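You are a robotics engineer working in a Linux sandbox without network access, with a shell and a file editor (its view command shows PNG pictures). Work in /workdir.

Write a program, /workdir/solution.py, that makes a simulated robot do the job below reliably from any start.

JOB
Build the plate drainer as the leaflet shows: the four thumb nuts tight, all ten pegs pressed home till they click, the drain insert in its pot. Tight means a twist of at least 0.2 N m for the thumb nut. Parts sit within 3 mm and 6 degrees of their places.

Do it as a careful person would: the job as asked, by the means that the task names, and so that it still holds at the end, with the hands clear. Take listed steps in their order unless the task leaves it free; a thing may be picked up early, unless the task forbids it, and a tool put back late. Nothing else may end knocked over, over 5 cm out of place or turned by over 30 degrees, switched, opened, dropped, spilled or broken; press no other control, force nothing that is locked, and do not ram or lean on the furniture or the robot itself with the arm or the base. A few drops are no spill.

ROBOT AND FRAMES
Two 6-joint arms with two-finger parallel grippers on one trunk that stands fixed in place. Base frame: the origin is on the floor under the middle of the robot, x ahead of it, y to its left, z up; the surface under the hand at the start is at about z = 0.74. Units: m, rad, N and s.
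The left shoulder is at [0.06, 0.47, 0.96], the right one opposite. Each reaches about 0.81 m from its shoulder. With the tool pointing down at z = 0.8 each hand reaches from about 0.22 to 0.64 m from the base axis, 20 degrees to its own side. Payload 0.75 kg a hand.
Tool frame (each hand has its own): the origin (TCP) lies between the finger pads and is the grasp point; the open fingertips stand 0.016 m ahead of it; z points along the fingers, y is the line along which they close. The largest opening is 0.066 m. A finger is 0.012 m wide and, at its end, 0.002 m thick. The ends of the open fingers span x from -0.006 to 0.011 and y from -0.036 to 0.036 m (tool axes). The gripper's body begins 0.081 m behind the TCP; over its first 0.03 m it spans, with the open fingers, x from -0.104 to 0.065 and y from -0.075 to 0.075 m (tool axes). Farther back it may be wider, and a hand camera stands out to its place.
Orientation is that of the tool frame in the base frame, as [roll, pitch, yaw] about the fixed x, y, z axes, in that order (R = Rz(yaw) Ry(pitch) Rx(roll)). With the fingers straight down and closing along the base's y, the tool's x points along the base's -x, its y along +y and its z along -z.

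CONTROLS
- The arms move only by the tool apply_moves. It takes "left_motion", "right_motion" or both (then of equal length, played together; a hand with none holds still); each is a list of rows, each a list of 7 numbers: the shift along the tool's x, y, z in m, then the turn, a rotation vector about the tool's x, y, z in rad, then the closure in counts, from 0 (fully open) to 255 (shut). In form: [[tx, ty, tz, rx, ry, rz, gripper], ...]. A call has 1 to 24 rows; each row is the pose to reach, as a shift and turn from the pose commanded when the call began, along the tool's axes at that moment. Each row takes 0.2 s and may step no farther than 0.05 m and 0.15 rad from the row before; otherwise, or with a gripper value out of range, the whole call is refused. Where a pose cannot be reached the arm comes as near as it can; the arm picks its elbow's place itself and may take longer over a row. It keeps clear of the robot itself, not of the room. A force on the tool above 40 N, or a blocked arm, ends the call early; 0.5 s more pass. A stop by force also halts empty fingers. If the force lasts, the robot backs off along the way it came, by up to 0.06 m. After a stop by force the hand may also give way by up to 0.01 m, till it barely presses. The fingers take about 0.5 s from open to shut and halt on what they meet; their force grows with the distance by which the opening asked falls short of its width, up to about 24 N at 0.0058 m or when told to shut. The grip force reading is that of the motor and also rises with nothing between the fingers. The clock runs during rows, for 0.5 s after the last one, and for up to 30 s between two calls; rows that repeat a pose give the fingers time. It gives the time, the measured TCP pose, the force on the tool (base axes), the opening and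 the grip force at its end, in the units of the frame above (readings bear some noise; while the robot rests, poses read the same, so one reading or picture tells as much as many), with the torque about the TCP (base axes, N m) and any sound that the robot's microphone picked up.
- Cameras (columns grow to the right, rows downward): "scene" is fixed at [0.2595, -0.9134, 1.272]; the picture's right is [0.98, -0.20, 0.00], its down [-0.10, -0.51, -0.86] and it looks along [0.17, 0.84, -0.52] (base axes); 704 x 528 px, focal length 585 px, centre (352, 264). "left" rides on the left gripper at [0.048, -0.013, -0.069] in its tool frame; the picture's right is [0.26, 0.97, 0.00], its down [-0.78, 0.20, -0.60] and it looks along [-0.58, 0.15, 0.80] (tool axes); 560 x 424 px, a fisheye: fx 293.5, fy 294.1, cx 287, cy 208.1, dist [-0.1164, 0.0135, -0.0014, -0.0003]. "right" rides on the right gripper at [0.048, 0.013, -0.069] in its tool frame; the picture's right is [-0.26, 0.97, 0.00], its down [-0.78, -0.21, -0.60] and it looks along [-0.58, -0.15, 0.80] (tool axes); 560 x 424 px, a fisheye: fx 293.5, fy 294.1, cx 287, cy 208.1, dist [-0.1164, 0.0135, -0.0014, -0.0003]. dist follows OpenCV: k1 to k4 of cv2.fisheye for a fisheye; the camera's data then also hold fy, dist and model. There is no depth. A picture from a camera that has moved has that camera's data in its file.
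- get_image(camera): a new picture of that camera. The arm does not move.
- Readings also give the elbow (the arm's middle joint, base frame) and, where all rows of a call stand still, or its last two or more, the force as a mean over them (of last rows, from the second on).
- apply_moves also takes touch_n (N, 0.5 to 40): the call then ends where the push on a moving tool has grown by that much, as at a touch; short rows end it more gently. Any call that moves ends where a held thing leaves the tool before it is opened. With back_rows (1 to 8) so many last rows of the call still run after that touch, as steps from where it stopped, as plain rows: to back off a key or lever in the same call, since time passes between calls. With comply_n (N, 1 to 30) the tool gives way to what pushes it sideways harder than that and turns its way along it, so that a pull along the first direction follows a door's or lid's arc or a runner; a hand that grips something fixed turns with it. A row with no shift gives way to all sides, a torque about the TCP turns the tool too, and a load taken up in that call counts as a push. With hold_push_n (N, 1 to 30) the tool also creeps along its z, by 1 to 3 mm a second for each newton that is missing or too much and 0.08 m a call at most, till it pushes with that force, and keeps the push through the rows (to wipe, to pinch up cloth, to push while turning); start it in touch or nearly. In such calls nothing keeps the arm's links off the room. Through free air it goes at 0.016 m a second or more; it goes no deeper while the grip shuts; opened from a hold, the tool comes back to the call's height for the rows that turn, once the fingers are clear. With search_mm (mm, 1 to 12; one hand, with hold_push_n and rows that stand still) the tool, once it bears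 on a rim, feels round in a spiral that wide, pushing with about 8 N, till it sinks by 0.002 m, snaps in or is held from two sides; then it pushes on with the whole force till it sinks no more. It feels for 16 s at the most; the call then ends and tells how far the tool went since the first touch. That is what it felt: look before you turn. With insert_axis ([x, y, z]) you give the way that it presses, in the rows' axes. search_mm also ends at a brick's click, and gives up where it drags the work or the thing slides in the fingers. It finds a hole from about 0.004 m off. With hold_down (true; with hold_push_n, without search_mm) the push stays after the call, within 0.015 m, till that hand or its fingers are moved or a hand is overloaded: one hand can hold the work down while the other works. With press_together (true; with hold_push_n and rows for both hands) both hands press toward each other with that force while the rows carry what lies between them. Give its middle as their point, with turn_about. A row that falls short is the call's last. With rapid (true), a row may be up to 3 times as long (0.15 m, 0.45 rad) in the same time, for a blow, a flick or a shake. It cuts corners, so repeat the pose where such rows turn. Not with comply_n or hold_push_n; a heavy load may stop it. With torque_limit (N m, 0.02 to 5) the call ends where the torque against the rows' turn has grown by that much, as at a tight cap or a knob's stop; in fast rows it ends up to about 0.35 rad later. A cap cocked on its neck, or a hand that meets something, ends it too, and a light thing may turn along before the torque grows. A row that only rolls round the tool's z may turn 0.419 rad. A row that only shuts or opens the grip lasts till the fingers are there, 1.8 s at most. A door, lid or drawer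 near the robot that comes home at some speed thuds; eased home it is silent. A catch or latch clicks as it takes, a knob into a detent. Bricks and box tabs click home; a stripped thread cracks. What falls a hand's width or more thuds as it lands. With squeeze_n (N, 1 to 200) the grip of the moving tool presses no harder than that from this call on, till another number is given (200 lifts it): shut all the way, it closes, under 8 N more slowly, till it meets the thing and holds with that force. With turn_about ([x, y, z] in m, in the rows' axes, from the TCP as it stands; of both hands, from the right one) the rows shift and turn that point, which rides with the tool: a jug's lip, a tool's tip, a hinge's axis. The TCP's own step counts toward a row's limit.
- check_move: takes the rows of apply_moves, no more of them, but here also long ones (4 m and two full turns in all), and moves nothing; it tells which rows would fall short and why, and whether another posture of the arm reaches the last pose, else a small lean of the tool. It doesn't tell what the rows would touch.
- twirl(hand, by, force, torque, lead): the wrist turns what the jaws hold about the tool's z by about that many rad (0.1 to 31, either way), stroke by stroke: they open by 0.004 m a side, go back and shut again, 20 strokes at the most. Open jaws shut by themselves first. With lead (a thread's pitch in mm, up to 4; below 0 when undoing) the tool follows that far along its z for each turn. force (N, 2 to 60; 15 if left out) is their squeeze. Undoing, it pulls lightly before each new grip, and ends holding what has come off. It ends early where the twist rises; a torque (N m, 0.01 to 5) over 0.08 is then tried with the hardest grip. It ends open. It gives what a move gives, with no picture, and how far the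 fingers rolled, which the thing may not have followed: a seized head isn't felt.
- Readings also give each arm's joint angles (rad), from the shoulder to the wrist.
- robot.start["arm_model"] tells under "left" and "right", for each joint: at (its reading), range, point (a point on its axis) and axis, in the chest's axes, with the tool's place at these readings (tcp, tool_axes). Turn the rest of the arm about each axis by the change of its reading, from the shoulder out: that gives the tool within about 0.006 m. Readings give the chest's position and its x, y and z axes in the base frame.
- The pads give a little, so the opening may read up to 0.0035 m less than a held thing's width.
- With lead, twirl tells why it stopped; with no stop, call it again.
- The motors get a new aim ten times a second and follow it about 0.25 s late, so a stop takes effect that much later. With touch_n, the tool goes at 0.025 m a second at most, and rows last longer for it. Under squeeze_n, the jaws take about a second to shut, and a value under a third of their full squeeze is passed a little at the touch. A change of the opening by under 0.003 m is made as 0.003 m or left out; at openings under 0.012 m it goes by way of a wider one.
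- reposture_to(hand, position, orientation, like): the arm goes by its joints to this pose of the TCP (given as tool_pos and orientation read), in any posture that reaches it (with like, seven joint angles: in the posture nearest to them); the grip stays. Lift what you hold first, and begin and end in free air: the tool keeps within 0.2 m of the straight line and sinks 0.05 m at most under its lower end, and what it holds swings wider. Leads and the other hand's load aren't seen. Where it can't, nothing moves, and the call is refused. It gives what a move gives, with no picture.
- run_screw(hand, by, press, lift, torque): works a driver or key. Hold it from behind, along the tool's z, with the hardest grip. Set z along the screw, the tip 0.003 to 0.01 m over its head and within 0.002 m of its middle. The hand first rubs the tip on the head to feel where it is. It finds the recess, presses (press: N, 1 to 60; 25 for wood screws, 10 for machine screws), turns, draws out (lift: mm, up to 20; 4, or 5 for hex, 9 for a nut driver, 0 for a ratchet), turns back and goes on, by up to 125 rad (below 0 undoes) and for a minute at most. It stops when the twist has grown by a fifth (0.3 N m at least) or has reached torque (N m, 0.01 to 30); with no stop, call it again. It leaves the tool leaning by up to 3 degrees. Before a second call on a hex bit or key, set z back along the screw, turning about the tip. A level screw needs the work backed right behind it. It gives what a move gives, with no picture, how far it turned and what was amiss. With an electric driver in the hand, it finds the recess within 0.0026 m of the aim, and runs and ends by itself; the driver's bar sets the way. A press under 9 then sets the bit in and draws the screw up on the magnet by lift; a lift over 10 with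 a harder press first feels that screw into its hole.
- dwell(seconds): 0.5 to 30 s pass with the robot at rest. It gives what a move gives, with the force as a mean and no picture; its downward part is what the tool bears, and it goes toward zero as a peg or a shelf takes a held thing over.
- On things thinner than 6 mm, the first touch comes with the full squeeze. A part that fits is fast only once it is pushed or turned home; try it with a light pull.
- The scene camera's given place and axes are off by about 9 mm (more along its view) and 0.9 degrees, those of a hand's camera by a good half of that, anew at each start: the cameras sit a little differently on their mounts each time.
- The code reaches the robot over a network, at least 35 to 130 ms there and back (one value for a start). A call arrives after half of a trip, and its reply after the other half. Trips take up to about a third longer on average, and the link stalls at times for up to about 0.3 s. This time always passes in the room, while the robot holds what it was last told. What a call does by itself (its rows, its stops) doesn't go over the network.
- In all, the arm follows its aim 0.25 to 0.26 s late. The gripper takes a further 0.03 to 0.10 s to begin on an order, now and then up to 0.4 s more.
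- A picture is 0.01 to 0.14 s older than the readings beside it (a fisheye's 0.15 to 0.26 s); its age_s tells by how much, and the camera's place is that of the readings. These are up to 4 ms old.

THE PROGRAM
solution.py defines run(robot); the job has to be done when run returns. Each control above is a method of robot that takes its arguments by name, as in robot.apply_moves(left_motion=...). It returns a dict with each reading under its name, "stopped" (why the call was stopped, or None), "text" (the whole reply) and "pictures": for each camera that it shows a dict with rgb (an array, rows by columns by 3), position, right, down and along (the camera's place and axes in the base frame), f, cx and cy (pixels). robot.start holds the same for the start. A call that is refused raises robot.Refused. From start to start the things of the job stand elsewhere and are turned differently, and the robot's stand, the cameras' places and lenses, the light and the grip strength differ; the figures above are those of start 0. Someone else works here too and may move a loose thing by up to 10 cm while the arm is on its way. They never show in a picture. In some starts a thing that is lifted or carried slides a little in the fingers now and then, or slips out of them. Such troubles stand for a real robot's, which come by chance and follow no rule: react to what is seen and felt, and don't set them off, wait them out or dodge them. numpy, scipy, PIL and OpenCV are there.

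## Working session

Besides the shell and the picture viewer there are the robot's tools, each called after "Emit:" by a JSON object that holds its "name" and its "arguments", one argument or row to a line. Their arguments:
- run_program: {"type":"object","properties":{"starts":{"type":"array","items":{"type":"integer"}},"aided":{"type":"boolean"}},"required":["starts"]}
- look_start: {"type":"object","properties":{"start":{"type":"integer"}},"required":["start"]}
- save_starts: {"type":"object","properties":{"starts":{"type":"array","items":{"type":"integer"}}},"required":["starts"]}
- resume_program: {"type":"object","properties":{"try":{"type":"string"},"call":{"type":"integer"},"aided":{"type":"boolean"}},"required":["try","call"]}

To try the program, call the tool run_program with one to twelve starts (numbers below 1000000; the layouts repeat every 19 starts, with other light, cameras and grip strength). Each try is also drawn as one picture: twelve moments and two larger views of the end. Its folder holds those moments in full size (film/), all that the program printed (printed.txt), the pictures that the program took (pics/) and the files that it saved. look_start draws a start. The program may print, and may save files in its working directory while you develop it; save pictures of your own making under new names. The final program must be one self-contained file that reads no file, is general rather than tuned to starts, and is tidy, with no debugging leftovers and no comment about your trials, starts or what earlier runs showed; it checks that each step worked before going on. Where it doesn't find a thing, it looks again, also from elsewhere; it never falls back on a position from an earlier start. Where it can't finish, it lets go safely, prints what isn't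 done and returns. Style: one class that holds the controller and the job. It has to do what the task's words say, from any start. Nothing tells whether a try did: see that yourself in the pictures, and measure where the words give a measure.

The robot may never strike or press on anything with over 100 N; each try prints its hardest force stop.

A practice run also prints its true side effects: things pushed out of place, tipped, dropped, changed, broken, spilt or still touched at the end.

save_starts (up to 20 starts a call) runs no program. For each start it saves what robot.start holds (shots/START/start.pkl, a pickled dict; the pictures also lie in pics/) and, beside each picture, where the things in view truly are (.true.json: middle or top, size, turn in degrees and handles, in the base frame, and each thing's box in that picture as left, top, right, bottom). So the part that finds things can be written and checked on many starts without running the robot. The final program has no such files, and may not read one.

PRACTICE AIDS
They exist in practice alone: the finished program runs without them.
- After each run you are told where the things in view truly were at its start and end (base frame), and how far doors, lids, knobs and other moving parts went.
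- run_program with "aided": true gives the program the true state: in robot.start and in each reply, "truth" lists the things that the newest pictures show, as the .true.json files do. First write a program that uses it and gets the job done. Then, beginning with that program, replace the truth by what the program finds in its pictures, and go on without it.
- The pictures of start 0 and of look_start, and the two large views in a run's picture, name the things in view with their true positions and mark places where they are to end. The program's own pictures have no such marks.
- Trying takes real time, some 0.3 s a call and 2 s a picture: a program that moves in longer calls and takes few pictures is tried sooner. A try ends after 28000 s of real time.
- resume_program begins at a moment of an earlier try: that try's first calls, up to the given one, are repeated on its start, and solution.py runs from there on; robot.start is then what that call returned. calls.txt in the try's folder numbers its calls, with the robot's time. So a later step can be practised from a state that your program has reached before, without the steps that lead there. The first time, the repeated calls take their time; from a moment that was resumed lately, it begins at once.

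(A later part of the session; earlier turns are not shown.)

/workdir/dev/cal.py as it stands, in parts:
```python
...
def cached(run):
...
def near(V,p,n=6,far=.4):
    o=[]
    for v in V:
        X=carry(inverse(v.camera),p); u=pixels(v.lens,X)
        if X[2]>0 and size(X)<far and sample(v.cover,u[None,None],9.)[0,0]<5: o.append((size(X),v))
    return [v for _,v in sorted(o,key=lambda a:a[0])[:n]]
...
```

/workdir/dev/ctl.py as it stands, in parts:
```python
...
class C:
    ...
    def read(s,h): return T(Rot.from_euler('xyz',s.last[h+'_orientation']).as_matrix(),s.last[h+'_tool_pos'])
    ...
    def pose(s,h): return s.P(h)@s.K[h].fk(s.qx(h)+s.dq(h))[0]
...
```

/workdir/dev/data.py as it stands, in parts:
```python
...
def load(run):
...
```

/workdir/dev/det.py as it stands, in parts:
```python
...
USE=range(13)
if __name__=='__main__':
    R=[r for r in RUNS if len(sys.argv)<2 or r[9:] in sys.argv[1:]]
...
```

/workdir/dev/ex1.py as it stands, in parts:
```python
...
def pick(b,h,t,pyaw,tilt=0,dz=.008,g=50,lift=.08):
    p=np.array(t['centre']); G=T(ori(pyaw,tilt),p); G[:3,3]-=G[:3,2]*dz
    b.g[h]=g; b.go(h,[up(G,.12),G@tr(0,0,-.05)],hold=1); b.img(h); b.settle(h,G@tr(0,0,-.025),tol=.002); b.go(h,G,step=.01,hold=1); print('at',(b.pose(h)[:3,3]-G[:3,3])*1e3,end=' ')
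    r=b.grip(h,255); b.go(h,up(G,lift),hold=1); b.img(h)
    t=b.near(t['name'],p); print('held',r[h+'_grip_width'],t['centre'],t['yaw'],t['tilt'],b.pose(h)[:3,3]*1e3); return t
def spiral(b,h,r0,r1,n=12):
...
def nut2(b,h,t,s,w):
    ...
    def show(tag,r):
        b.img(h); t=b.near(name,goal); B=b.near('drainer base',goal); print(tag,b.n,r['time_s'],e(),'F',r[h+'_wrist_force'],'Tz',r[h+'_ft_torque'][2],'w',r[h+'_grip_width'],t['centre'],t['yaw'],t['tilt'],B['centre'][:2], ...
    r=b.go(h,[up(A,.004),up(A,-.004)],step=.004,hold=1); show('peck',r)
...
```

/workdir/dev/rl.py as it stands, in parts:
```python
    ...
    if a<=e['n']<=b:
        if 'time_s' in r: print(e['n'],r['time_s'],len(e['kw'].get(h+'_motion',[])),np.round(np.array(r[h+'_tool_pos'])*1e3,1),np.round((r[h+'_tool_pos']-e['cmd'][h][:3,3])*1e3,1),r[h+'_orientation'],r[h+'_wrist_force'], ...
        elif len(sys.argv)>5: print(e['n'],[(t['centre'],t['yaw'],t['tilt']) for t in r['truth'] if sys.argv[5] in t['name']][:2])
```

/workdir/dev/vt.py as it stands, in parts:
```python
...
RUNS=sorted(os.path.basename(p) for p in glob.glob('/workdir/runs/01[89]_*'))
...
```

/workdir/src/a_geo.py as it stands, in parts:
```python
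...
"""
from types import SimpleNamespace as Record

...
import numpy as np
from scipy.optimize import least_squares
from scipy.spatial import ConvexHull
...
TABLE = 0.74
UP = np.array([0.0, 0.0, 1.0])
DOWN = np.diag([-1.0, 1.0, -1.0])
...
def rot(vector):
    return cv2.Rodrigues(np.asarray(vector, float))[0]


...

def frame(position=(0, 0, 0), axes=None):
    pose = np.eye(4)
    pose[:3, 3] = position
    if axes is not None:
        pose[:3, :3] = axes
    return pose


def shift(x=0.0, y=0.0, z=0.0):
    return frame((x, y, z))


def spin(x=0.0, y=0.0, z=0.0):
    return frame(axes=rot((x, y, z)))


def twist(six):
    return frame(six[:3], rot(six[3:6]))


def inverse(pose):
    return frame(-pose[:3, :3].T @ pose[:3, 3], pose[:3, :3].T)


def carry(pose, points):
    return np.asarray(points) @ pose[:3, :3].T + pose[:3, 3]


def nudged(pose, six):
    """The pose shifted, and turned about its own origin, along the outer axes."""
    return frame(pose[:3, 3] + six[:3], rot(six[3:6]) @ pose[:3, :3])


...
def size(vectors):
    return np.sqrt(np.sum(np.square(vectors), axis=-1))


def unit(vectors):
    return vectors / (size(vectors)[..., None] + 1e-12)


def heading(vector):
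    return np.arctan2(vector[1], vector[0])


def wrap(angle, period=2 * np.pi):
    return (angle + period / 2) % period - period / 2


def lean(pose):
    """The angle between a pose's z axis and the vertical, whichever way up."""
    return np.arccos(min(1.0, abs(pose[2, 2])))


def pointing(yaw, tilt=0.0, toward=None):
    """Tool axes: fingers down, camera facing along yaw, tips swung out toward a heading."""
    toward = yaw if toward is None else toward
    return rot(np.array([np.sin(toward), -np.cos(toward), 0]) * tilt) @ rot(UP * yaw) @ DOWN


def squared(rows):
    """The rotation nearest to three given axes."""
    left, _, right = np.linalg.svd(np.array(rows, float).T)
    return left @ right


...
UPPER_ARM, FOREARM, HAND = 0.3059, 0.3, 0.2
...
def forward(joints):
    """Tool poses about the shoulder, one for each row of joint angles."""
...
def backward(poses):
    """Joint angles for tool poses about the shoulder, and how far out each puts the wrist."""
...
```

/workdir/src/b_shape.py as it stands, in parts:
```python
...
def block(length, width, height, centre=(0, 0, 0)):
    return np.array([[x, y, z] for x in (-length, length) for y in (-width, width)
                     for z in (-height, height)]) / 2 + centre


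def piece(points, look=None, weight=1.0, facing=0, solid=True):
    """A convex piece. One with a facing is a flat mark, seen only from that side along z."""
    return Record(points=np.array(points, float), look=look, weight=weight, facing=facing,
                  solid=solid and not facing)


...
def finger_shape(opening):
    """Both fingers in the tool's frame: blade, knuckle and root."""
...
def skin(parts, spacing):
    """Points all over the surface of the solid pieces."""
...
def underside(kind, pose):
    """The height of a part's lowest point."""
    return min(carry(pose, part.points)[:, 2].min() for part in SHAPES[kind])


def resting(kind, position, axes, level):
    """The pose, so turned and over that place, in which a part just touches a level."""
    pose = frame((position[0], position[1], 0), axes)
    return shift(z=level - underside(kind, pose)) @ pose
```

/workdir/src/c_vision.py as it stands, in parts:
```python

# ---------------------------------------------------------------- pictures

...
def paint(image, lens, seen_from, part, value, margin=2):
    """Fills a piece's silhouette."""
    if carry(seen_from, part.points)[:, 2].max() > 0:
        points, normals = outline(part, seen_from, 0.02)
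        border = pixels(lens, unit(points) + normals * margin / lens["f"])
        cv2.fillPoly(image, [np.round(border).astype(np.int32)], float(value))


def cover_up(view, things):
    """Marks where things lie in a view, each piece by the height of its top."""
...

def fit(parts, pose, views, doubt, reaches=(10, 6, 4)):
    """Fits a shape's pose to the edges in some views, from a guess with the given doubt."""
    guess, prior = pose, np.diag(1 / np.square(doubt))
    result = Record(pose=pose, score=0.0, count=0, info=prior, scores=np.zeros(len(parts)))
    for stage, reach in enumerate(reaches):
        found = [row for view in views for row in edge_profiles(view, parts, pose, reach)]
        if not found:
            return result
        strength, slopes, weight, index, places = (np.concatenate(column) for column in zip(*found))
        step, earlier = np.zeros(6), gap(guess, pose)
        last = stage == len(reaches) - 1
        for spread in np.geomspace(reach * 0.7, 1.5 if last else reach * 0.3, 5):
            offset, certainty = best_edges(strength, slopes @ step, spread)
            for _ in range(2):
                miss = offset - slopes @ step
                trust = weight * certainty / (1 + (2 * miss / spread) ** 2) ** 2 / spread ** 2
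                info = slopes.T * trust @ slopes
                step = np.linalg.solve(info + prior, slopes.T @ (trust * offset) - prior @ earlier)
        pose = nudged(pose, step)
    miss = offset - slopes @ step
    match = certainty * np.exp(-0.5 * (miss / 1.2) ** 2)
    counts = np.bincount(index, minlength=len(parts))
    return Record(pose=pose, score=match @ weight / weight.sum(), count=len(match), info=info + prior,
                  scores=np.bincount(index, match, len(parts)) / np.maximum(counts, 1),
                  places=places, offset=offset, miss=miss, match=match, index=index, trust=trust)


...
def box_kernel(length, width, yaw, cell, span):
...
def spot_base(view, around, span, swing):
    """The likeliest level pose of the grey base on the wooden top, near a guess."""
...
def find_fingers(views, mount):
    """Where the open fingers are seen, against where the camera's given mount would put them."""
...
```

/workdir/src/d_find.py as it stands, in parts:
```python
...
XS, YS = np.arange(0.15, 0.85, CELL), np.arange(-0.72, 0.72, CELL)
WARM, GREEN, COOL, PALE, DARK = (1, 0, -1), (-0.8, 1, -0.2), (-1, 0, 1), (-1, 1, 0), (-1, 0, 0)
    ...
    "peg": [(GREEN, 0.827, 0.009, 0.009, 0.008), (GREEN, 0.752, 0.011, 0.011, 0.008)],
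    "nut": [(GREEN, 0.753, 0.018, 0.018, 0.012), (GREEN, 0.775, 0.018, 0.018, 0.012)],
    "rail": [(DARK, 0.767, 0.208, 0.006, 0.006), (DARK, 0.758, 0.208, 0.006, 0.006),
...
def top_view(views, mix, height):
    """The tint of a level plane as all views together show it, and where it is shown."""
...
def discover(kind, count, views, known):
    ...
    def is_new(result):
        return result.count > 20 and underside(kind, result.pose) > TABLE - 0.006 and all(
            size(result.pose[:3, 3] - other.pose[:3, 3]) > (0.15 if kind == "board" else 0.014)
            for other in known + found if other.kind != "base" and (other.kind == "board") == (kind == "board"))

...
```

```bash
cd /workdir; cat > /tmp/a.py <<'EOF'
from cal import *
np.set_printoptions(precision=3,suppress=True)
for run in RUNS:
    c=cached(run); K=pickle.load(open(f'/workdir/dev/cache/K{run}.pkl','rb'))
    for v in c.V: cover_up(v,[k for k in K if k.kind!='board'])
    im,sh=top_view(c.V,WARM,TABLE); m=np.abs(YS)<.3; prof=np.median(im[:,m],1); g=prof[4:]-prof[:-4]; i=np.argmax(g*(XS[2:-2]<.42)); edge=XS[i+2]
    bs=sorted([k for k in K if k.kind=='board'],key=lambda k:k.pose[1,3]); pg=np.mean([k.pose[:3,3] for k in K if k.kind=='peg'],0)
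    o=np.array([edge,bs[0].pose[1,3],0])
    print(run[9:],'edge %.3f %.2f'%(edge,g[i]),'rb',bs[0].pose[:2,3]-[edge,0],'lb',bs[1].pose[:2,3]-o[:2],round(np.degrees(wrap(heading(bs[1].pose[:,0]),np.pi))),'pegs',pg-o,end=' ')
    seen=set()
    for t in c.truth:
        if t['name'] not in ('cutlery pot','plate peg','thumb nut','peg rail','short bearer','drain insert','drainer base') and t['name'] not in seen:
            seen.add(t['name']); print(t['name'],carry(c.G,t.get('centre',t.get('top')))-o,t.get('size'),t.get('yaw'),end=' ')
    print()
EOF
./py /tmp/a.py; python3 dev/sheet.py 018_start19 5 6 17 18 19 20 -c 3 -g .8
```

```text
19 edge 0.279 0.30 rb [ 0.197 -0.355] lb [0.191 0.64 ] -2 pegs [ 0.168 -0.001  0.793] 
20 edge 0.237 0.30 rb [ 0.199 -0.307] lb [0.196 0.622] -4 pegs [0.168 0.001 0.793] 
21 edge 0.282 0.29 rb [ 0.211 -0.359] lb [0.187 0.626] 8 pegs [0.171 0.    0.792] 
22 edge 0.234 0.29 rb [ 0.209 -0.254] lb [0.22  0.635] 1 pegs [ 0.168 -0.     0.793] 
23 edge 0.282 0.35 rb [ 0.198 -0.305] lb [0.182 0.625] 3 pegs [0.169 0.    0.793] 
24 edge 0.279 0.25 rb [ 0.204 -0.352] lb [0.183 0.61 ] 4 pegs [ 0.175 -0.     0.793] 
25 edge 0.282 0.25 rb [ 0.201 -0.302] lb [0.209 0.611] 0 pegs [ 0.171 -0.001  0.793] 
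26 edge 0.282 0.37 rb [ 0.205 -0.349] lb [0.196 0.64 ] -10 pegs [0.175 0.    0.793] 
27 edge 0.273 0.30 rb [ 0.201 -0.359] lb [0.21  0.604] -1 pegs [0.172 0.    0.793] 
28 edge 0.279 0.36 rb [ 0.209 -0.305] lb [0.184 0.624] 3 pegs [0.169 0.    0.793] 
29 edge 0.279 0.32 rb [ 0.201 -0.304] lb [0.192 0.62 ] 8 pegs [0.172 0.    0.793] 
30 edge 0.327 0.29 rb [ 0.203 -0.302] lb [0.185 0.634] 6 pegs [0.173 0.    0.793] 
31 edge 0.279 0.23 rb [ 0.202 -0.257] lb [0.2   0.642] 2 pegs [ 0.171 -0.     0.792] 
33 edge 0.333 0.27 rb [ 0.209 -0.26 ] lb [0.218 0.638] -3 pegs [0.169 0.    0.793] 
34 edge 0.282 0.31 rb [ 0.21  -0.356] lb [0.2   0.619] -2 pegs [ 0.171 -0.     0.793] 
35 edge 0.279 0.16 rb [ 0.199 -0.358] lb [0.496 0.234] 86 pegs [0.169 0.    0.793] 
36 edge 0.279 0.23 rb [ 0.209 -0.256] lb [0.195 0.61 ] 3 pegs [ 0.169 -0.     0.792] 
37 edge 0.279 0.23 rb [ 0.2   -0.357] lb [0.199 0.62 ] 4 pegs [ 0.17  -0.     0.793] 
```

View /workdir/v/s.png

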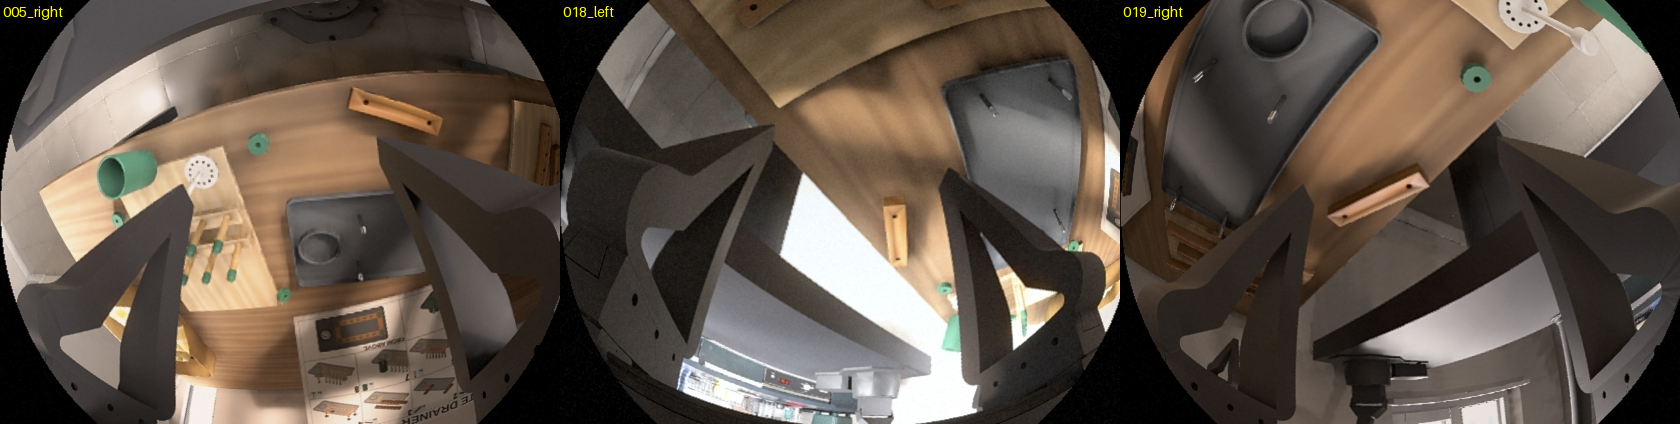

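View /workdir/start0/pics/000_scene.png

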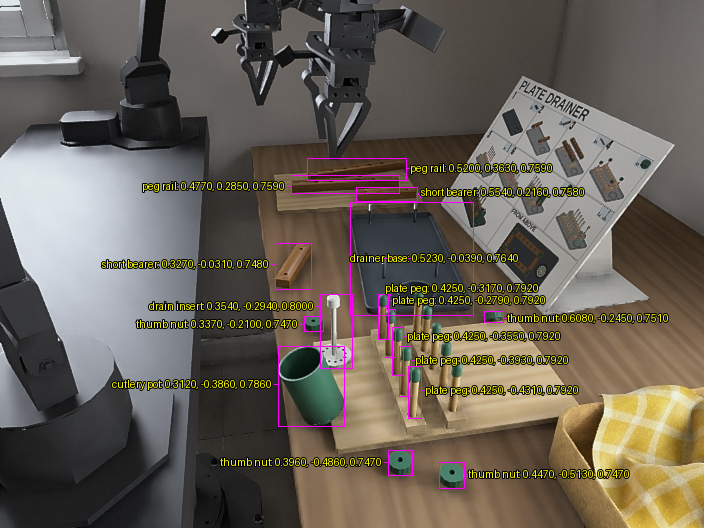

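```bash
cd /workdir; cat > src/e_plan.py <<'EOF'


# ---------------------------------------------------------------- planning

GRID = 0.002
GRID_X, GRID_Y = np.meshgrid(np.arange(0, 1, GRID), np.arange(-0.8, 0.8, GRID), indexing="ij")
FINGERS = np.vstack([skin([part], 0.003 if part.look else 0.009) for part in finger_shape(1e-6)])
BODY = skin([piece(block(0.169, 0.15, 0.03, (-0.0195, 0, -0.096))),
             piece(block(0.14, 0.09, 0.06, (0.03, 0, -0.135))),
             piece(block(0.09, 0.09, 0.12, (0, 0, -0.18)))], 0.015)

# Per kind: width between the pads, height of the grip on the part, how far out on the
# fingers it may lie, tilts of the hand (below zero the camera is low), shifts along a bar.
HOLDS = {
    "bearer": (0.026, 0.002, (0.010, 0.013), (0, 0.26, -0.26, 0.52, -0.52, -0.75), (0, 0.02, -0.02)),
    "rail": (0.028, 0.002, (0.009, 0.013), (0, 0.26, -0.26, 0.52, -0.52, -0.75), (0, 0.025, -0.025)),
    "nut": (0.0256, 0.002, (0.0105, 0.013), (0, 0.26, -0.26, 0.52, -0.52, 0.8, -0.8, 1.1, -1.1), (0,)),
    "peg": (0.0116, 0.031, (0.003, 0.013), (0, 0.26, -0.26, -0.52, -0.7, -0.87), (0,)),
    "pot": (0.056, 0.028, (0.0,), (0, 0.26, -0.26, 0.52, -0.52, -0.75), (0,)),
    "insert": (0.015, 0.042, (0.008, 0.013), (0, 0.26, -0.26, 0.52, -0.52, -0.75, -0.95), (0,)),
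}

# Per kind: the lean from which it falls back upright, and the level patch that it needs.
FOOTING = {"bearer": (0.87, 0.14, 0.038), "rail": (0.87, 0.25, 0.04), "nut": (0.8, 0.022, 0.022),
           "peg": (0.0, 0.11, 0.025), "pot": (0.3, 0.07, 0.07), "insert": (0.3, 0.062, 0.062)}


def cells(points):
    return (np.clip((points[..., 0] / GRID + 0.5).astype(int), 0, GRID_X.shape[0] - 1),
            np.clip(((points[..., 1] + 0.8) / GRID + 0.5).astype(int), 0, GRID_X.shape[1] - 1))


def disc(radius):
    return cv2.getStructuringElement(cv2.MORPH_ELLIPSE, (2 * round(radius / GRID) + 1,) * 2)


def relief(ground, things):
    """The height of everything on the table, as it is and with margins round it."""
    heights = ground.copy()
    for thing in things:
        points = carry(thing.pose, SKINS[thing.kind])
        np.maximum.at(heights, cells(points), points[:, 2])
    heights = cv2.morphologyEx(heights, cv2.MORPH_CLOSE, np.ones((3, 3)))
    return Record(heights=heights, tight=cv2.dilate(heights, disc(0.002)),
                  easy=cv2.dilate(heights, disc(0.006)), wide=cv2.dilate(heights, disc(0.016)))


def clearance(heights, poses, points):
    """For each pose, how high its lowest point stays over the relief."""
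    world = points @ poses[:, :3, :3].transpose(0, 2, 1) + poses[:, None, :3, 3]
    return (world[..., 2] - heights[cells(world)]).min(1)


def fingers(opening):
    return FINGERS + np.outer(np.sign(FINGERS[:, 1]), (0, opening / 2, 0))


def wrist_strain(stretch, uprightness):
    """The cost of a long reach and of a leaning hand."""
    cost = (np.maximum(stretch - 0.53, 0) / 0.035) ** 2 + 3 * (1 - uprightness)
    return np.where((stretch < 0.586) & (stretch > 0.15) & (uprightness > 0.55), cost, np.inf)


def strain(arm, poses):
    """The cost of holding each tool pose; infinite where it is out of reach."""
    joints, stretch = backward(inverse(arm.root) @ poses)
    _, shoulder, elbow, forearm, wrist, roll = (joints - arm.offsets).T
    cost = (wrist_strain(stretch, -poses[:, 2, 2]) + (np.maximum(0.6 - wrist, 0) / 0.25) ** 2
            + 0.5 * forearm ** 2 + 0.03 * roll ** 2)
    return np.where((shoulder < 1.15) & (elbow < 2.9) & (np.abs(forearm) < 2) & (wrist > 0.25)
                    & (wrist < 2.05) & (np.abs(roll) < 2.8), cost, np.inf)


def cheapest(arm, poses, opening, land, extra=0.0):
    """The cost and the index of the best tool pose that is in reach and touches nothing."""
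    cost = strain(arm, poses) + extra
    points = fingers(opening)
    best = (np.inf, 0)
    for index in np.argsort(cost):
        if not cost[index] < best[0]:
            break
        pose = poses[index:index + 1]
        if clearance(land.wide, pose, BODY)[0] > 0.008 and clearance(land.tight, pose, points)[0] > 0.0015:
            best = min(best, (cost[index] + 1.5 * (clearance(land.easy, pose, points)[0] < 0.001), index))
    return best


def grips(kind):
    """The tool poses, in a part's frame, in which the hand may hold it."""
    width, height, depths, tilts, shifts = HOLDS[kind]
    sides = [(0, width, height)] + [(roll, 0.017, 0.006) for roll in (np.pi / 2, -np.pi / 2) if kind not in ROUND]
    for (roll, width, height), tilt, depth, along, spare in product(sides, tilts, depths, shifts, (0.018, 0.01)):
        twirls = kind == "nut" and tilt == 0
        tool = (spin(x=roll) @ shift(along, 0, height) @ spin(y=tilt) @ frame(axes=DOWN)
                @ shift(0 if twirls else -0.004, 0, -depth))
        yield Record(tool=tool, width=width, opening=min(width + spare, 0.066), family=(roll, tilt),
                     seats=twirls or (kind != "nut" and roll == 0),
                     cost=(depth > depths[0]) * 0.7 + (spare < 0.018) * 0.7 + abs(along) * 25 + (tilt > 0) * 0.3)


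def turnings(kind):
    """The turns about a part's own axis that leave it the same."""
    return np.array([spin(z=yaw) for yaw in np.arange(0, 6.28, np.pi / 12 if kind in ROUND else np.pi)])


GRIPS = {kind: list(grips(kind)) for kind in HOLDS}
TURNINGS = {kind: turnings(kind) for kind in HOLDS}


def ways(arms, kind, pose, land, choice, askew=False):
    """For each arm and each family of the chosen grips, the cheapest way to hold a part at a pose.

    Askew, the hand may also come at it leaning sideways: the pads turn the part as they shut.
    """
    slack = np.array([0, 0.14, -0.14, 0.28, -0.28] if askew and kind in ("bearer", "rail", "nut") else [0])
    leans = np.array([shift(z=0.01) @ spin(x=angle) @ shift(z=-0.01) for angle in slack])
    turned = TURNINGS[kind]
    best = {}
    for arm in arms:
        for grip in choice(arm):
            key = (arm.name, grip.family)
            if key in best and best[key].cost <= grip.cost + best[key].strain:
                continue
            tools = ((turned @ grip.tool)[:, None] @ leans).reshape(-1, 4, 4)
            cost, index = cheapest(arm, pose @ tools, grip.opening, land, np.tile(8 * np.abs(slack), len(turned)))
            if cost + grip.cost < (best[key].cost if key in best else np.inf):
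                best[key] = Record(arm=arm, grip=grip, tool=tools[index], cost=cost + grip.cost,
                                   strain=strain(arm, pose @ tools[index:index + 1])[0],
                                   held=inverse(turned[index // len(slack)] @ grip.tool))
    return sorted(best.values(), key=lambda way: way.cost)


def endings(arms, kind, goal, land):
    """Per arm, the grips with which a part can be seated at a goal, each with the cost of that added."""
    found = {arm.name: [] for arm in arms}
    for arm, grip in product(arms, GRIPS[kind]):
        if grip.seats:
            tools = goal @ TURNINGS[kind] @ grip.tool
            cost = cheapest(arm, tools, grip.width + 0.008, land)[0]
            if cost < np.inf:
                found[arm.name].append(Record(**{**vars(grip), "cost": grip.cost + 1.5 * cost}))
    return {name: sorted(some, key=lambda grip: grip.cost) for name, some in found.items()}


def route(arm, goal, land, points):
    """A way to a tool pose, straight in the joints and lifted as far as the relief asks."""
    start, end = backward(inverse(arm.root) @ np.array([arm.pose, goal]))[0]
    trial = forward(np.linspace(start, end, 12))
    rows = sum(max(size(step[:3]) / 0.04, size(step[3:]) / 0.13) for step in map(gap, trial, trial[1:]))
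    count = int(rows) + 1
    poses = arm.root @ forward(np.linspace(start, end, 3 * count + 1))
    need = poses[:, 2, 3] + np.maximum(0.018 - clearance(land.wide, poses, points), 0)
    need = maximum_filter1d(need, 5)
    poses[:, 2, 3] = np.minimum(np.maximum.accumulate(need), np.maximum.accumulate(need[::-1])[::-1])
    for pose in poses:
        wrist = pose[:3, 3] - HAND * pose[:3, 2] - arm.root[:3, 3]
        room = np.sqrt(max(0.597 ** 2 - wrist[2] ** 2, 0.01))
        pose[:2, 3] -= wrist[:2] * max(1 - room / size(wrist[:2]), 0)
    return [*poses[::3], goal]


def level_spots(land, allowed, length, width, yaw):
    """Well spread places where a patch of this size lies level: x, y, height, and how cramped each is."""
    heights = np.where(allowed, land.heights, 9.0).astype(np.float32)[::2, ::2]
    span = int(np.hypot(length, width) / (4 * GRID)) + 1
    patch = disc(length / 4) if length == width else (box_kernel(length, width, yaw, 2 * GRID, span) > 0.5)
    top, bottom = (extreme(heights, patch.astype(np.uint8)) for extreme in (cv2.dilate, cv2.erode))
    level = (top - bottom < 0.0025) & (top < TABLE + 0.045)
    margin = np.minimum(cv2.distanceTransform(level.astype(np.uint8), cv2.DIST_L2, 3) * 2 * GRID, 0.05)
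    blocks = margin[:245, :399].reshape(35, 7, 57, 7).transpose(0, 2, 1, 3).reshape(35, 57, 49)
    rows, columns = np.nonzero(blocks.max(-1) > 0)
    inner = blocks.argmax(-1)[rows, columns]
    i, j = 7 * rows + inner // 7, 7 * columns + inner % 7
    return np.c_[GRID_X[2 * i, 2 * j], GRID_Y[2 * i, 2 * j], top[i, j], 3 * (1 - margin[i, j] / 0.05) ** 2]


def rough_strain(arm, spots, tools):
    """For each spot and each tool pose relative to it, the part of the strain that needs no joints."""
    wrists = tools[:, :3, 3] - HAND * tools[:, :3, 2] - arm.root[:3, 3]
    return wrist_strain(size(spots[:, None, :3] + wrists), -tools[:, 2, 2])


def attitudes(thing):
    """How a part may be put down: its axes when let go and once it has settled, and a cost."""
    axes, axis = thing.pose[:3, :3], thing.pose[:3, 2]
    tilt = np.arccos(np.clip(axis[2], -1, 1))
    righting = unit(np.cross(axis, UP))
    upright = rot(righting * tilt) @ axes
    limit = FOOTING[thing.kind][0]
    found = [(rot(righting * (tilt - left)) @ axes, upright, 5 * left)
             for left in (0, limit / 2, limit) if limit > 0 and left < tilt + 0.01]
    return found + [(axes, axes, 0.0)] * bool(tilt > limit)


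def staging(arms, thing, takes, ends, land, allowed):
    """Ways to put a part down elsewhere, the most promising first.

    They are ranked by how well the grips that are to follow could then take it.
    """
    kind, plans = thing.kind, []
    for axes, settled, handicap in attitudes(thing):
        lying = lean(settled) > 0.1
        length, width = FOOTING[kind][1:] if not (lying and kind == "insert") else (0.13, 0.06)
        axis = settled[:, 2] if lying and kind in ROUND else settled[:, 0]
        follow = {arm.name: [grip for grip in ends[arm.name] if grip.opening > grip.width + 0.012 or kind == "pot"]
                  for arm in arms}
        if lying and kind in ("nut", "bearer", "rail"):
            follow = {arm.name: [grip for grip in GRIPS[kind] if grip.cost < 0.5 and not grip.seats
                                 and abs(grip.family[1]) < 0.9] for arm in arms}
            handicap += 12
        spots = None
        for yaw in np.arange(0, 6.28, np.pi / 8):
            if spots is None or length > width:
                spots = level_spots(land, allowed, length, width, heading(axis) + yaw)
            released, rested = (resting(kind, (0, 0), rot(UP * yaw) @ some, 0) for some in (axes, settled))
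            put = np.array([rough_strain(take.arm, spots, (released @ inverse(take.held))[None])[:, 0] + take.cost
                            for take in takes])
            then = np.full(len(spots), 30.0)
            for arm in arms:
                families = {grip.family: grip for grip in follow[arm.name][::-1]}
                for grip in families.values():
                    tools = rested @ TURNINGS[kind][::2 if kind in ROUND else 1] @ grip.tool
                    tools = tools[np.abs(tools[:, 2, 1]) < 0.3]
                    if len(tools):
                        then = np.minimum(then, rough_strain(arm, spots, tools).min(1) + grip.cost)
            total = put + then + handicap + spots[:, 3] + 3 * size(spots[:, :2] - thing.pose[:2, 3])
            for index in np.argsort(total, None)[:150]:
                take, spot = np.unravel_index(index, total.shape)
                if total[take, spot] < np.inf:
                    there = shift(*spots[spot, :3])
                    plans.append(Record(rank=total[take, spot], take=takes[take], released=there @ released,
                                        rested=there @ rested, direct=handicap < 12,
                                        cost=total[take, spot] - put[take, spot] - then[spot] + takes[take].cost))
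    return sorted(plans, key=lambda plan: plan.rank)
EOF
python3 - <<'EOF'
s=open('/workdir/src/a_geo.py').read()
s=s.replace("from types import","from itertools import product\nfrom types import").replace("from scipy.optimize","from scipy.ndimage import maximum_filter1d\nfrom scipy.optimize")
open('/workdir/src/a_geo.py','w').write(s)
EOF
```

```text
(no output)
```

```bash
cd /workdir; cat > /tmp/a.py <<'EOF'
import pickle,glob,collections,re
C=collections.Counter()
skip=('left_','right_','chest','time_s','truth','left joints','right joints')
for f in sorted(glob.glob('/workdir/runs/0*/log.pkl')):
    for name,e in pickle.load(open(f,'rb'))[1:]:
        if name=='get_image' or not isinstance(e,dict) or 'r' not in e: continue
        r=e['r']
        for l in r['text'].split('\n'):
            if not l.startswith(skip): C[name,re.sub(r'-?[\d.]+','#',l)[:330],re.sub(r'-?[\d.]+','#',str(r['stopped']))[:60],tuple(k for k in r if not k.startswith(skip) and k not in('text','stopped'))]+=1
for k,v in C.items(): print(v,k)
EOF
./py /tmp/a.py | head -30
```

```text
9 ('apply_moves', 'left hand out of reach, approached as far as the arm can: row # (row #: joint # at its end (# is at the shoulder); short by # m and # rad)', 'None', ('left hand out of reach, approached as far as the arm can',))
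8 ('apply_moves', 'right hand out of reach, approached as far as the arm can: row # (row #: joint # at its end (# is at the shoulder); short by # m and # rad)', 'None', ('right hand out of reach, approached as far as the arm can',))
1 ('apply_moves', "stopped in row # (left hand): the force on the tool changed by as much as was asked; the commanded pose now lies on the row's line, as far along as the tool got", 'stopped in row # (left hand): the force on the tool changed ', ('stopped in row 10 (left hand)',))
1 ('apply_moves', "stopped in row # (left hand): the force on the tool changed by as much as was asked; the commanded pose now lies on the row's line, as far along as the tool got", 'stopped in row # (left hand): the force on the tool changed ', ('stopped in row 8 (left hand)',))
1 ('apply_moves', "stopped in row # (left hand): the force on the tool changed by as much as was asked; the commanded pose now lies on the row's line, as far along as the tool got", 'stopped in row # (left hand): the force on the tool changed ', ('stopped in row 11 (left hand)',))
1 ('apply_moves', 'the left tool went since the first touch: [#, #, #]', 'None', ('the left tool went since the first touch',))
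2 ('apply_moves', 'stopped in row # (left hand): the held thing left the tool; the commanded pose is now the measured one', 'stopped in row # (left hand): the held thing left the tool; ', ('stopped in row 4 (left hand)',))
2 ('twirl', 'fingers rolled: #', 'None', ('fingers rolled', 'strokes'))
2 ('twirl', 'strokes: #', 'None', ('fingers rolled', 'strokes'))
1 ('apply_moves', 'stops so far: #, the hardest at # N', 'stopped in row # (left hand): the force on the tool passed i', ('stops so far', 'stopped in row 1 (left hand)'))
1 ('apply_moves', 'stopped in row # (left hand): the force on the tool passed its limit at # N (the readings are from after the stop); the commanded pose is now the measured one', 'stopped in row # (left hand): the force on the tool passed i', ('stops so far', 'stopped in row 1 (left hand)'))
1 ('apply_moves', 'stopped in row # (right hand): the held thing left the tool; the commanded pose is now the measured one', 'stopped in row # (right hand): the held thing left the tool;', ('stopped in row 3 (right hand)',))
2 ('apply_moves', 'heard: thud', 'None', ('heard',))
```

```bash
cd /workdir; python3 - <<'EOF'
s=open('src/c_vision.py').read()
s=s.replace('''def fit(parts, pose, views, doubt, reaches=(10, 6, 4)):
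    """Fits a shape's pose to the edges in some views, from a guess with the given doubt."""
    guess, prior = pose, np.diag(1 / np.square(doubt))
''','''def lever(arm):
    """Restates a nudge about one point as a nudge about another that lies so far from it."""
    return np.block([[np.eye(3), np.cross(np.eye(3), arm).T], [np.zeros((3, 3)), np.eye(3)]])


def fit(parts, pose, views, doubt, reaches=(10, 6, 4), about=None):
    """Fits a shape's pose to the edges in some views, from a guess with the given doubt."""
    spread = lever(np.zeros(3) if about is None else about - pose[:3, 3]) / np.array(doubt)[:, None]
    guess, prior = pose, spread.T @ spread
''')
open('src/c_vision.py','w').write(s)
s=open('src/d_find.py').read()
s=s.replace("(GREEN, 0.775, 0.018, 0.018, 0.012)","(GREEN, 0.787, 0.018, 0.018, 0.012)")
s=s.replace("""        return result.count > 20 and underside""","""        if kind == "board" and abs(result.pose[1, 3]) < 0.15:
            return False
        return result.count > 20 and underside""")
s+='''

def table_edge(views):
    """How far ahead the wooden top begins."""
    warmth = np.median(top_view(views, WARM, TABLE)[0][:, np.abs(YS) < 0.3], 1)
    return XS[2 + np.argmax((warmth[4:] - warmth[:-4]) * (XS[2:-2] < 0.42))]
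'''
open('src/d_find.py','w').write(s)
EOF
cat > src/f_job.py <<'EOF'


# ---------------------------------------------------------------- the job

# The left hand's poses for the survey: x, y, z, yaw and tilt in degrees. The right mirrors them.
SURVEY = [(0.27, 0.15, 1.03, 0, 0), (0.40, 0.15, 1.00, 0, 0), (0.50, 0.15, 0.92, -20, 15),
          (0.42, 0.15, 0.90, -75, 25), (0.42, 0.19, 0.93, -140, 10), (0.42, 0.36, 0.97, -70, 10),
          (0.56, 0.40, 1.00, 0, 10), (0.56, 0.30, 0.98, 60, 0), (0.47, 0.15, 0.93, 80, -15),
          (0.47, 0.17, 0.93, 130, -28), (0.36, 0.30, 0.93, 20, 0), (0.42, 0.42, 1.02, 0, 0),
          (0.28, 0.40, 1.03, 0, 0)]
COUNTS = {"pot": 1, "peg": 10, "nut": 4, "rail": 2, "bearer": 2, "insert": 1, "board": 2}

# How far each joint stays from its aim while its angle falls, rests or rises, and its stiffness.
LAG = np.array([[2.6, 8.0, 14.0, 3.0, 5.0, 3.8], [0, 5.8, 5.5, 0, 0.5, 0],
                [-2.6, 3.5, -2.5, -3.0, -4.0, -3.8]]) / 1000
SAG = np.array([0.07, 0.035, 0.0])
STIFFNESS = np.array([100.0, 250.0, 230.0, 40.0, 130.0, 10.0])
DEAD = np.array([1.0, 1.2, 2.0, 3.0, 3.0, 3.0]) / 1000
ROLL_LIMIT = 2.85


def seats():
    """Where each part goes on the base, in the leaflet's order, and how deep it sinks to get there."""
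    def seat(name, kind, u, v, z, depth, yaw=0.0):
        return Record(name=name, kind=kind, pose=shift(u, v, z) @ spin(z=yaw), depth=depth)

    (left, far), (right, near) = STUDS[0], STUDS[3]
    middle, rows = (left + right) / 2, (("far", far), ("near", near))
    sides = (("right", right), ("left", left))
    return ([seat(f"{side} bearer", "bearer", u, 0, 0.014, 0.042, np.pi / 2) for side, u in sides]
            + [seat(f"{row} rail", "rail", middle, v, 0.031, 0.026) for row, v in rows]
            + [seat(f"{row} {side} nut", "nut", u, v, 0.047, 0.008) for side, u in sides for row, v in rows]
            + [seat(f"peg {number} of the {row} row", "peg", middle + u, v, 0.0685, 0.014)
               for row, v in rows for number, u in enumerate(PEG_HOLES, 1)]
            + [seat("pot", "pot", RING, 0, 0.046, 0.011), seat("insert", "insert", RING, 0, 0.059, 0.077)])


def raised(pose, height):
    return shift(z=height) @ pose


def between(start, goals, step, turn):
    """Evenly spaced poses along straight lines through the goals."""
    path = []
    for goal in goals:
        whole = gap(start, goal)
        count = int(max(size(whole[:3]) / step, size(whole[3:]) / turn)) + 1
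        path += [nudged(start, whole * (index + 1) / count) for index in range(count)]
        start = goal
    return path


def outside_base(pose, points):
    """How far points lie outside the footprint of a base that stands at a pose."""
    return (np.abs(carry(inverse(pose), points)[..., :2]) - (0.1675, 0.085)).max(-1)


class DrainerJob:
    """Controls both arms and builds the drainer."""

    def __init__(self, robot):
        self.robot = robot
        self.arms = [Record(name=name, side=side, shoulder=shift(0.06, side * 0.47, 0.96),
                            root=shift(0.06, side * 0.47, 0.96), offsets=np.zeros(6), mount=None,
                            learned=np.zeros((3, 6)), opening=0.066, held=None)
                     for name, side in (("left", 1), ("right", -1))]
        self.things, self.open_seats = [], seats()
        self.base = self.edge = self.ground = self.allowed = None
        self.heard = ""
        self.read(robot.start)

    # ------------------------------------------------------------ moving

    def read(self, reply):
        self.heard += str(reply.get("heard", ""))
        for arm in self.arms:
            axes = Rotation.from_euler("xyz", reply[arm.name + "_orientation"]).as_matrix()
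            arm.reading = frame(reply[arm.name + "_tool_pos"], axes)
            arm.joints = backward(inverse(arm.shoulder) @ arm.reading)[0][0]
            arm.pose = arm.root @ forward(arm.joints + arm.offsets)[0]
            arm.width = reply[arm.name + "_grip_width"]
            arm.twist = -np.dot(reply[arm.name + "_ft_torque"], arm.pose[:3, 2])
            if arm.held:
                arm.held.pose = arm.pose @ arm.in_hand
        return reply

    def reposture(self, arm, pose):
        """Goes to a pose by the joints, after which the commanded pose is known exactly."""
        joints = backward(inverse(arm.root) @ pose)[0][0] - arm.offsets
        arm.command = arm.shoulder @ forward(joints - self.lag(arm, joints, np.ones(6, int)))[0]
        self.read(self.robot.reposture_to(
            hand=arm.name, position=arm.command[:3, 3].tolist(),
            orientation=Rotation.from_matrix(arm.command[:3, :3]).as_euler("xyz").tolist()))

    def play(self, rows, **options):
        """Plays rows of six numbers per arm. Tells whether they all ran."""
        motions = {}
        for arm, steps in rows:
            counts = round(255 * (1 - arm.opening / 0.066))
            motions[arm.name + "_motion"] = [[*map(float, step), counts] for step in steps]
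        reply = self.read(self.robot.apply_moves(**motions, **options))
        done = not reply["stopped"] and "short by" not in reply["text"]
        for arm, steps in rows:
            arm.command = arm.command @ twist(steps[-1]) if done else arm.reading
        return done

    def send(self, plans):
        """Takes each arm through its commanded poses, in as many calls as that needs."""
        paths = [(arm, between(arm.command, commands, 0.049, 0.148)) for arm, commands in plans]
        count = max(len(path) for _, path in paths)
        paths = [(arm, path + path[-1:] * (count - len(path))) for arm, path in paths]
        return all(self.play([(arm, [gap(np.eye(4), inverse(arm.command) @ pose)
                                     for pose in path[first:first + 20]]) for arm, path in paths])
                   for first in range(0, count, 20))

    @staticmethod
    def lag(arm, joints, way):
        """How far the joints will stay from their aims, each falling (0), resting (1) or rising (2)."""
        reach = UPPER_ARM * np.sin(joints[1] + CROOK) + FOREARM * np.sin(joints[1] + joints[2])
        lag = (LAG + arm.learned)[way, np.arange(6)]
        lag[1] += SAG[way[1]] * reach
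        return lag

    def steer(self, arm, poses, push=0.0):
        """The commands that make a soft arm pass through true poses and end with a downward push."""
        passed, arm.way, aims = arm.joints, np.ones(6, int), []
        for joints in backward(inverse(arm.root) @ np.array(poses))[0] - arm.offsets:
            moved = np.abs(joints - passed) > DEAD
            arm.way = np.where(moved, np.where(joints > passed, 2, 0), arm.way)
            passed = np.where(moved, joints, passed)
            aims.append(joints - self.lag(arm, joints, arm.way))
        if push:
            pressed = arm.held.pose if arm.held else arm.pose
            point = carry(inverse(arm.pose), pressed[:3, 3])
            heights = (forward(joints + np.r_[np.zeros((1, 6)), np.eye(6)] * 1e-5) @ np.r_[point, 1])[:, 2]
            aims[-1] = aims[-1] - push * (heights[1:] - heights[0]) / 1e-5 / STIFFNESS
        return list(arm.shoulder @ forward(aims))

    def move(self, arm, goals, step=0.041, push=0.0, wait=1, free=True):
        """Moves the tool along straight lines. In free air, the lag that is left is learned."""
        commands = self.steer(arm, between(arm.pose, goals, step, 0.135), push)
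        done = self.send([(arm, commands + commands[-1:] * wait)])
        if done and free and wait:
            aim = backward(inverse(arm.shoulder) @ arm.command)[0][0]
            error = np.clip(arm.joints - aim - self.lag(arm, arm.joints, arm.way), -0.01, 0.01)
            arm.learned[arm.way, np.arange(6)] += 0.25 * error * (arm.way != 1)
            arm.learned[1] = (arm.learned[0] + arm.learned[2]) / 2
        return done

    def move_both(self, paths):
        plans = [(arm, self.steer(arm, path)) for arm, path in zip(self.arms, paths)]
        return self.send([(arm, commands + commands[-1:]) for arm, commands in plans])

    def settle(self, arm, goal, within):
        """Moves to a pose in free air, and corrects what is left over."""
        for _ in range(3):
            done = self.move(arm, [goal])
            if not done or size(arm.pose[:2, 3] - goal[:2, 3]) < within:
                break
        return done

    def grip(self, arm, opening):
        """Sets the fingers, with the arm at ease where it is."""
        arm.opening = min(opening, 0.066)
        return self.send([(arm, self.steer(arm, [arm.pose]))]) and self.fingers_there(arm)

    def fingers_there(self, arm):
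        if arm.opening and abs(arm.width - arm.opening) > 0.004:
            return self.play([(arm, [np.zeros(6)])])
        return True

    def land(self, without=None):
        return relief(self.ground, [thing for thing in self.things if thing is not without])

    def travel(self, arm, goal):
        """Goes to a tool pose over everything on the way, once the other arm has made room."""
        other = self.arms[arm is self.arms[0]]
        if size(other.pose[:2, 3] - other.root[:2, 3]) > 0.3:
            self.park(other)
        return self.cross(arm, goal)

    def cross(self, arm, goal):
        points = [BODY, fingers(max(arm.width, arm.opening))[::3]]
        if arm.held:
            points.append(carry(arm.in_hand, SKINS[arm.held.kind][::5]))
        return self.move(arm, route(arm, goal, self.land(arm.held), np.vstack(points)), step=0.044)

    def park(self, arm):
        self.cross(arm, frame((0.29, arm.side * 0.42, 1.02), pointing(0)))

    # ------------------------------------------------------------ seeing

    def picture(self, arm):
        picture = self.robot.get_image(camera=arm.name)["pictures"][arm.name]
        rgb = cv2.GaussianBlur(picture["rgb"].astype(np.float32), (0, 0), 0.7)
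        lens = {key: picture[key] for key in ("f", "fy", "cx", "cy", "dist")}
        rows, columns = np.indices(rgb.shape[:2])
        inside = np.hypot(columns - lens["cx"], rows - lens["cy"]) < 0.945 * lens["f"]
        blank = np.where(np.pad(inside[2:-2, 2:-2], 2), -9, 9).astype(np.float32)
        given = frame(picture["position"], squared([picture[key] for key in ("right", "down", "along")]))
        return Record(arm=arm, lens=lens, rgb=rgb, blank=blank, given=given, reading=arm.reading, width=arm.width)

    @staticmethod
    def register(view):
        """Works out where a view's camera truly was, and what the fingers hide in it."""
        arm = view.arm
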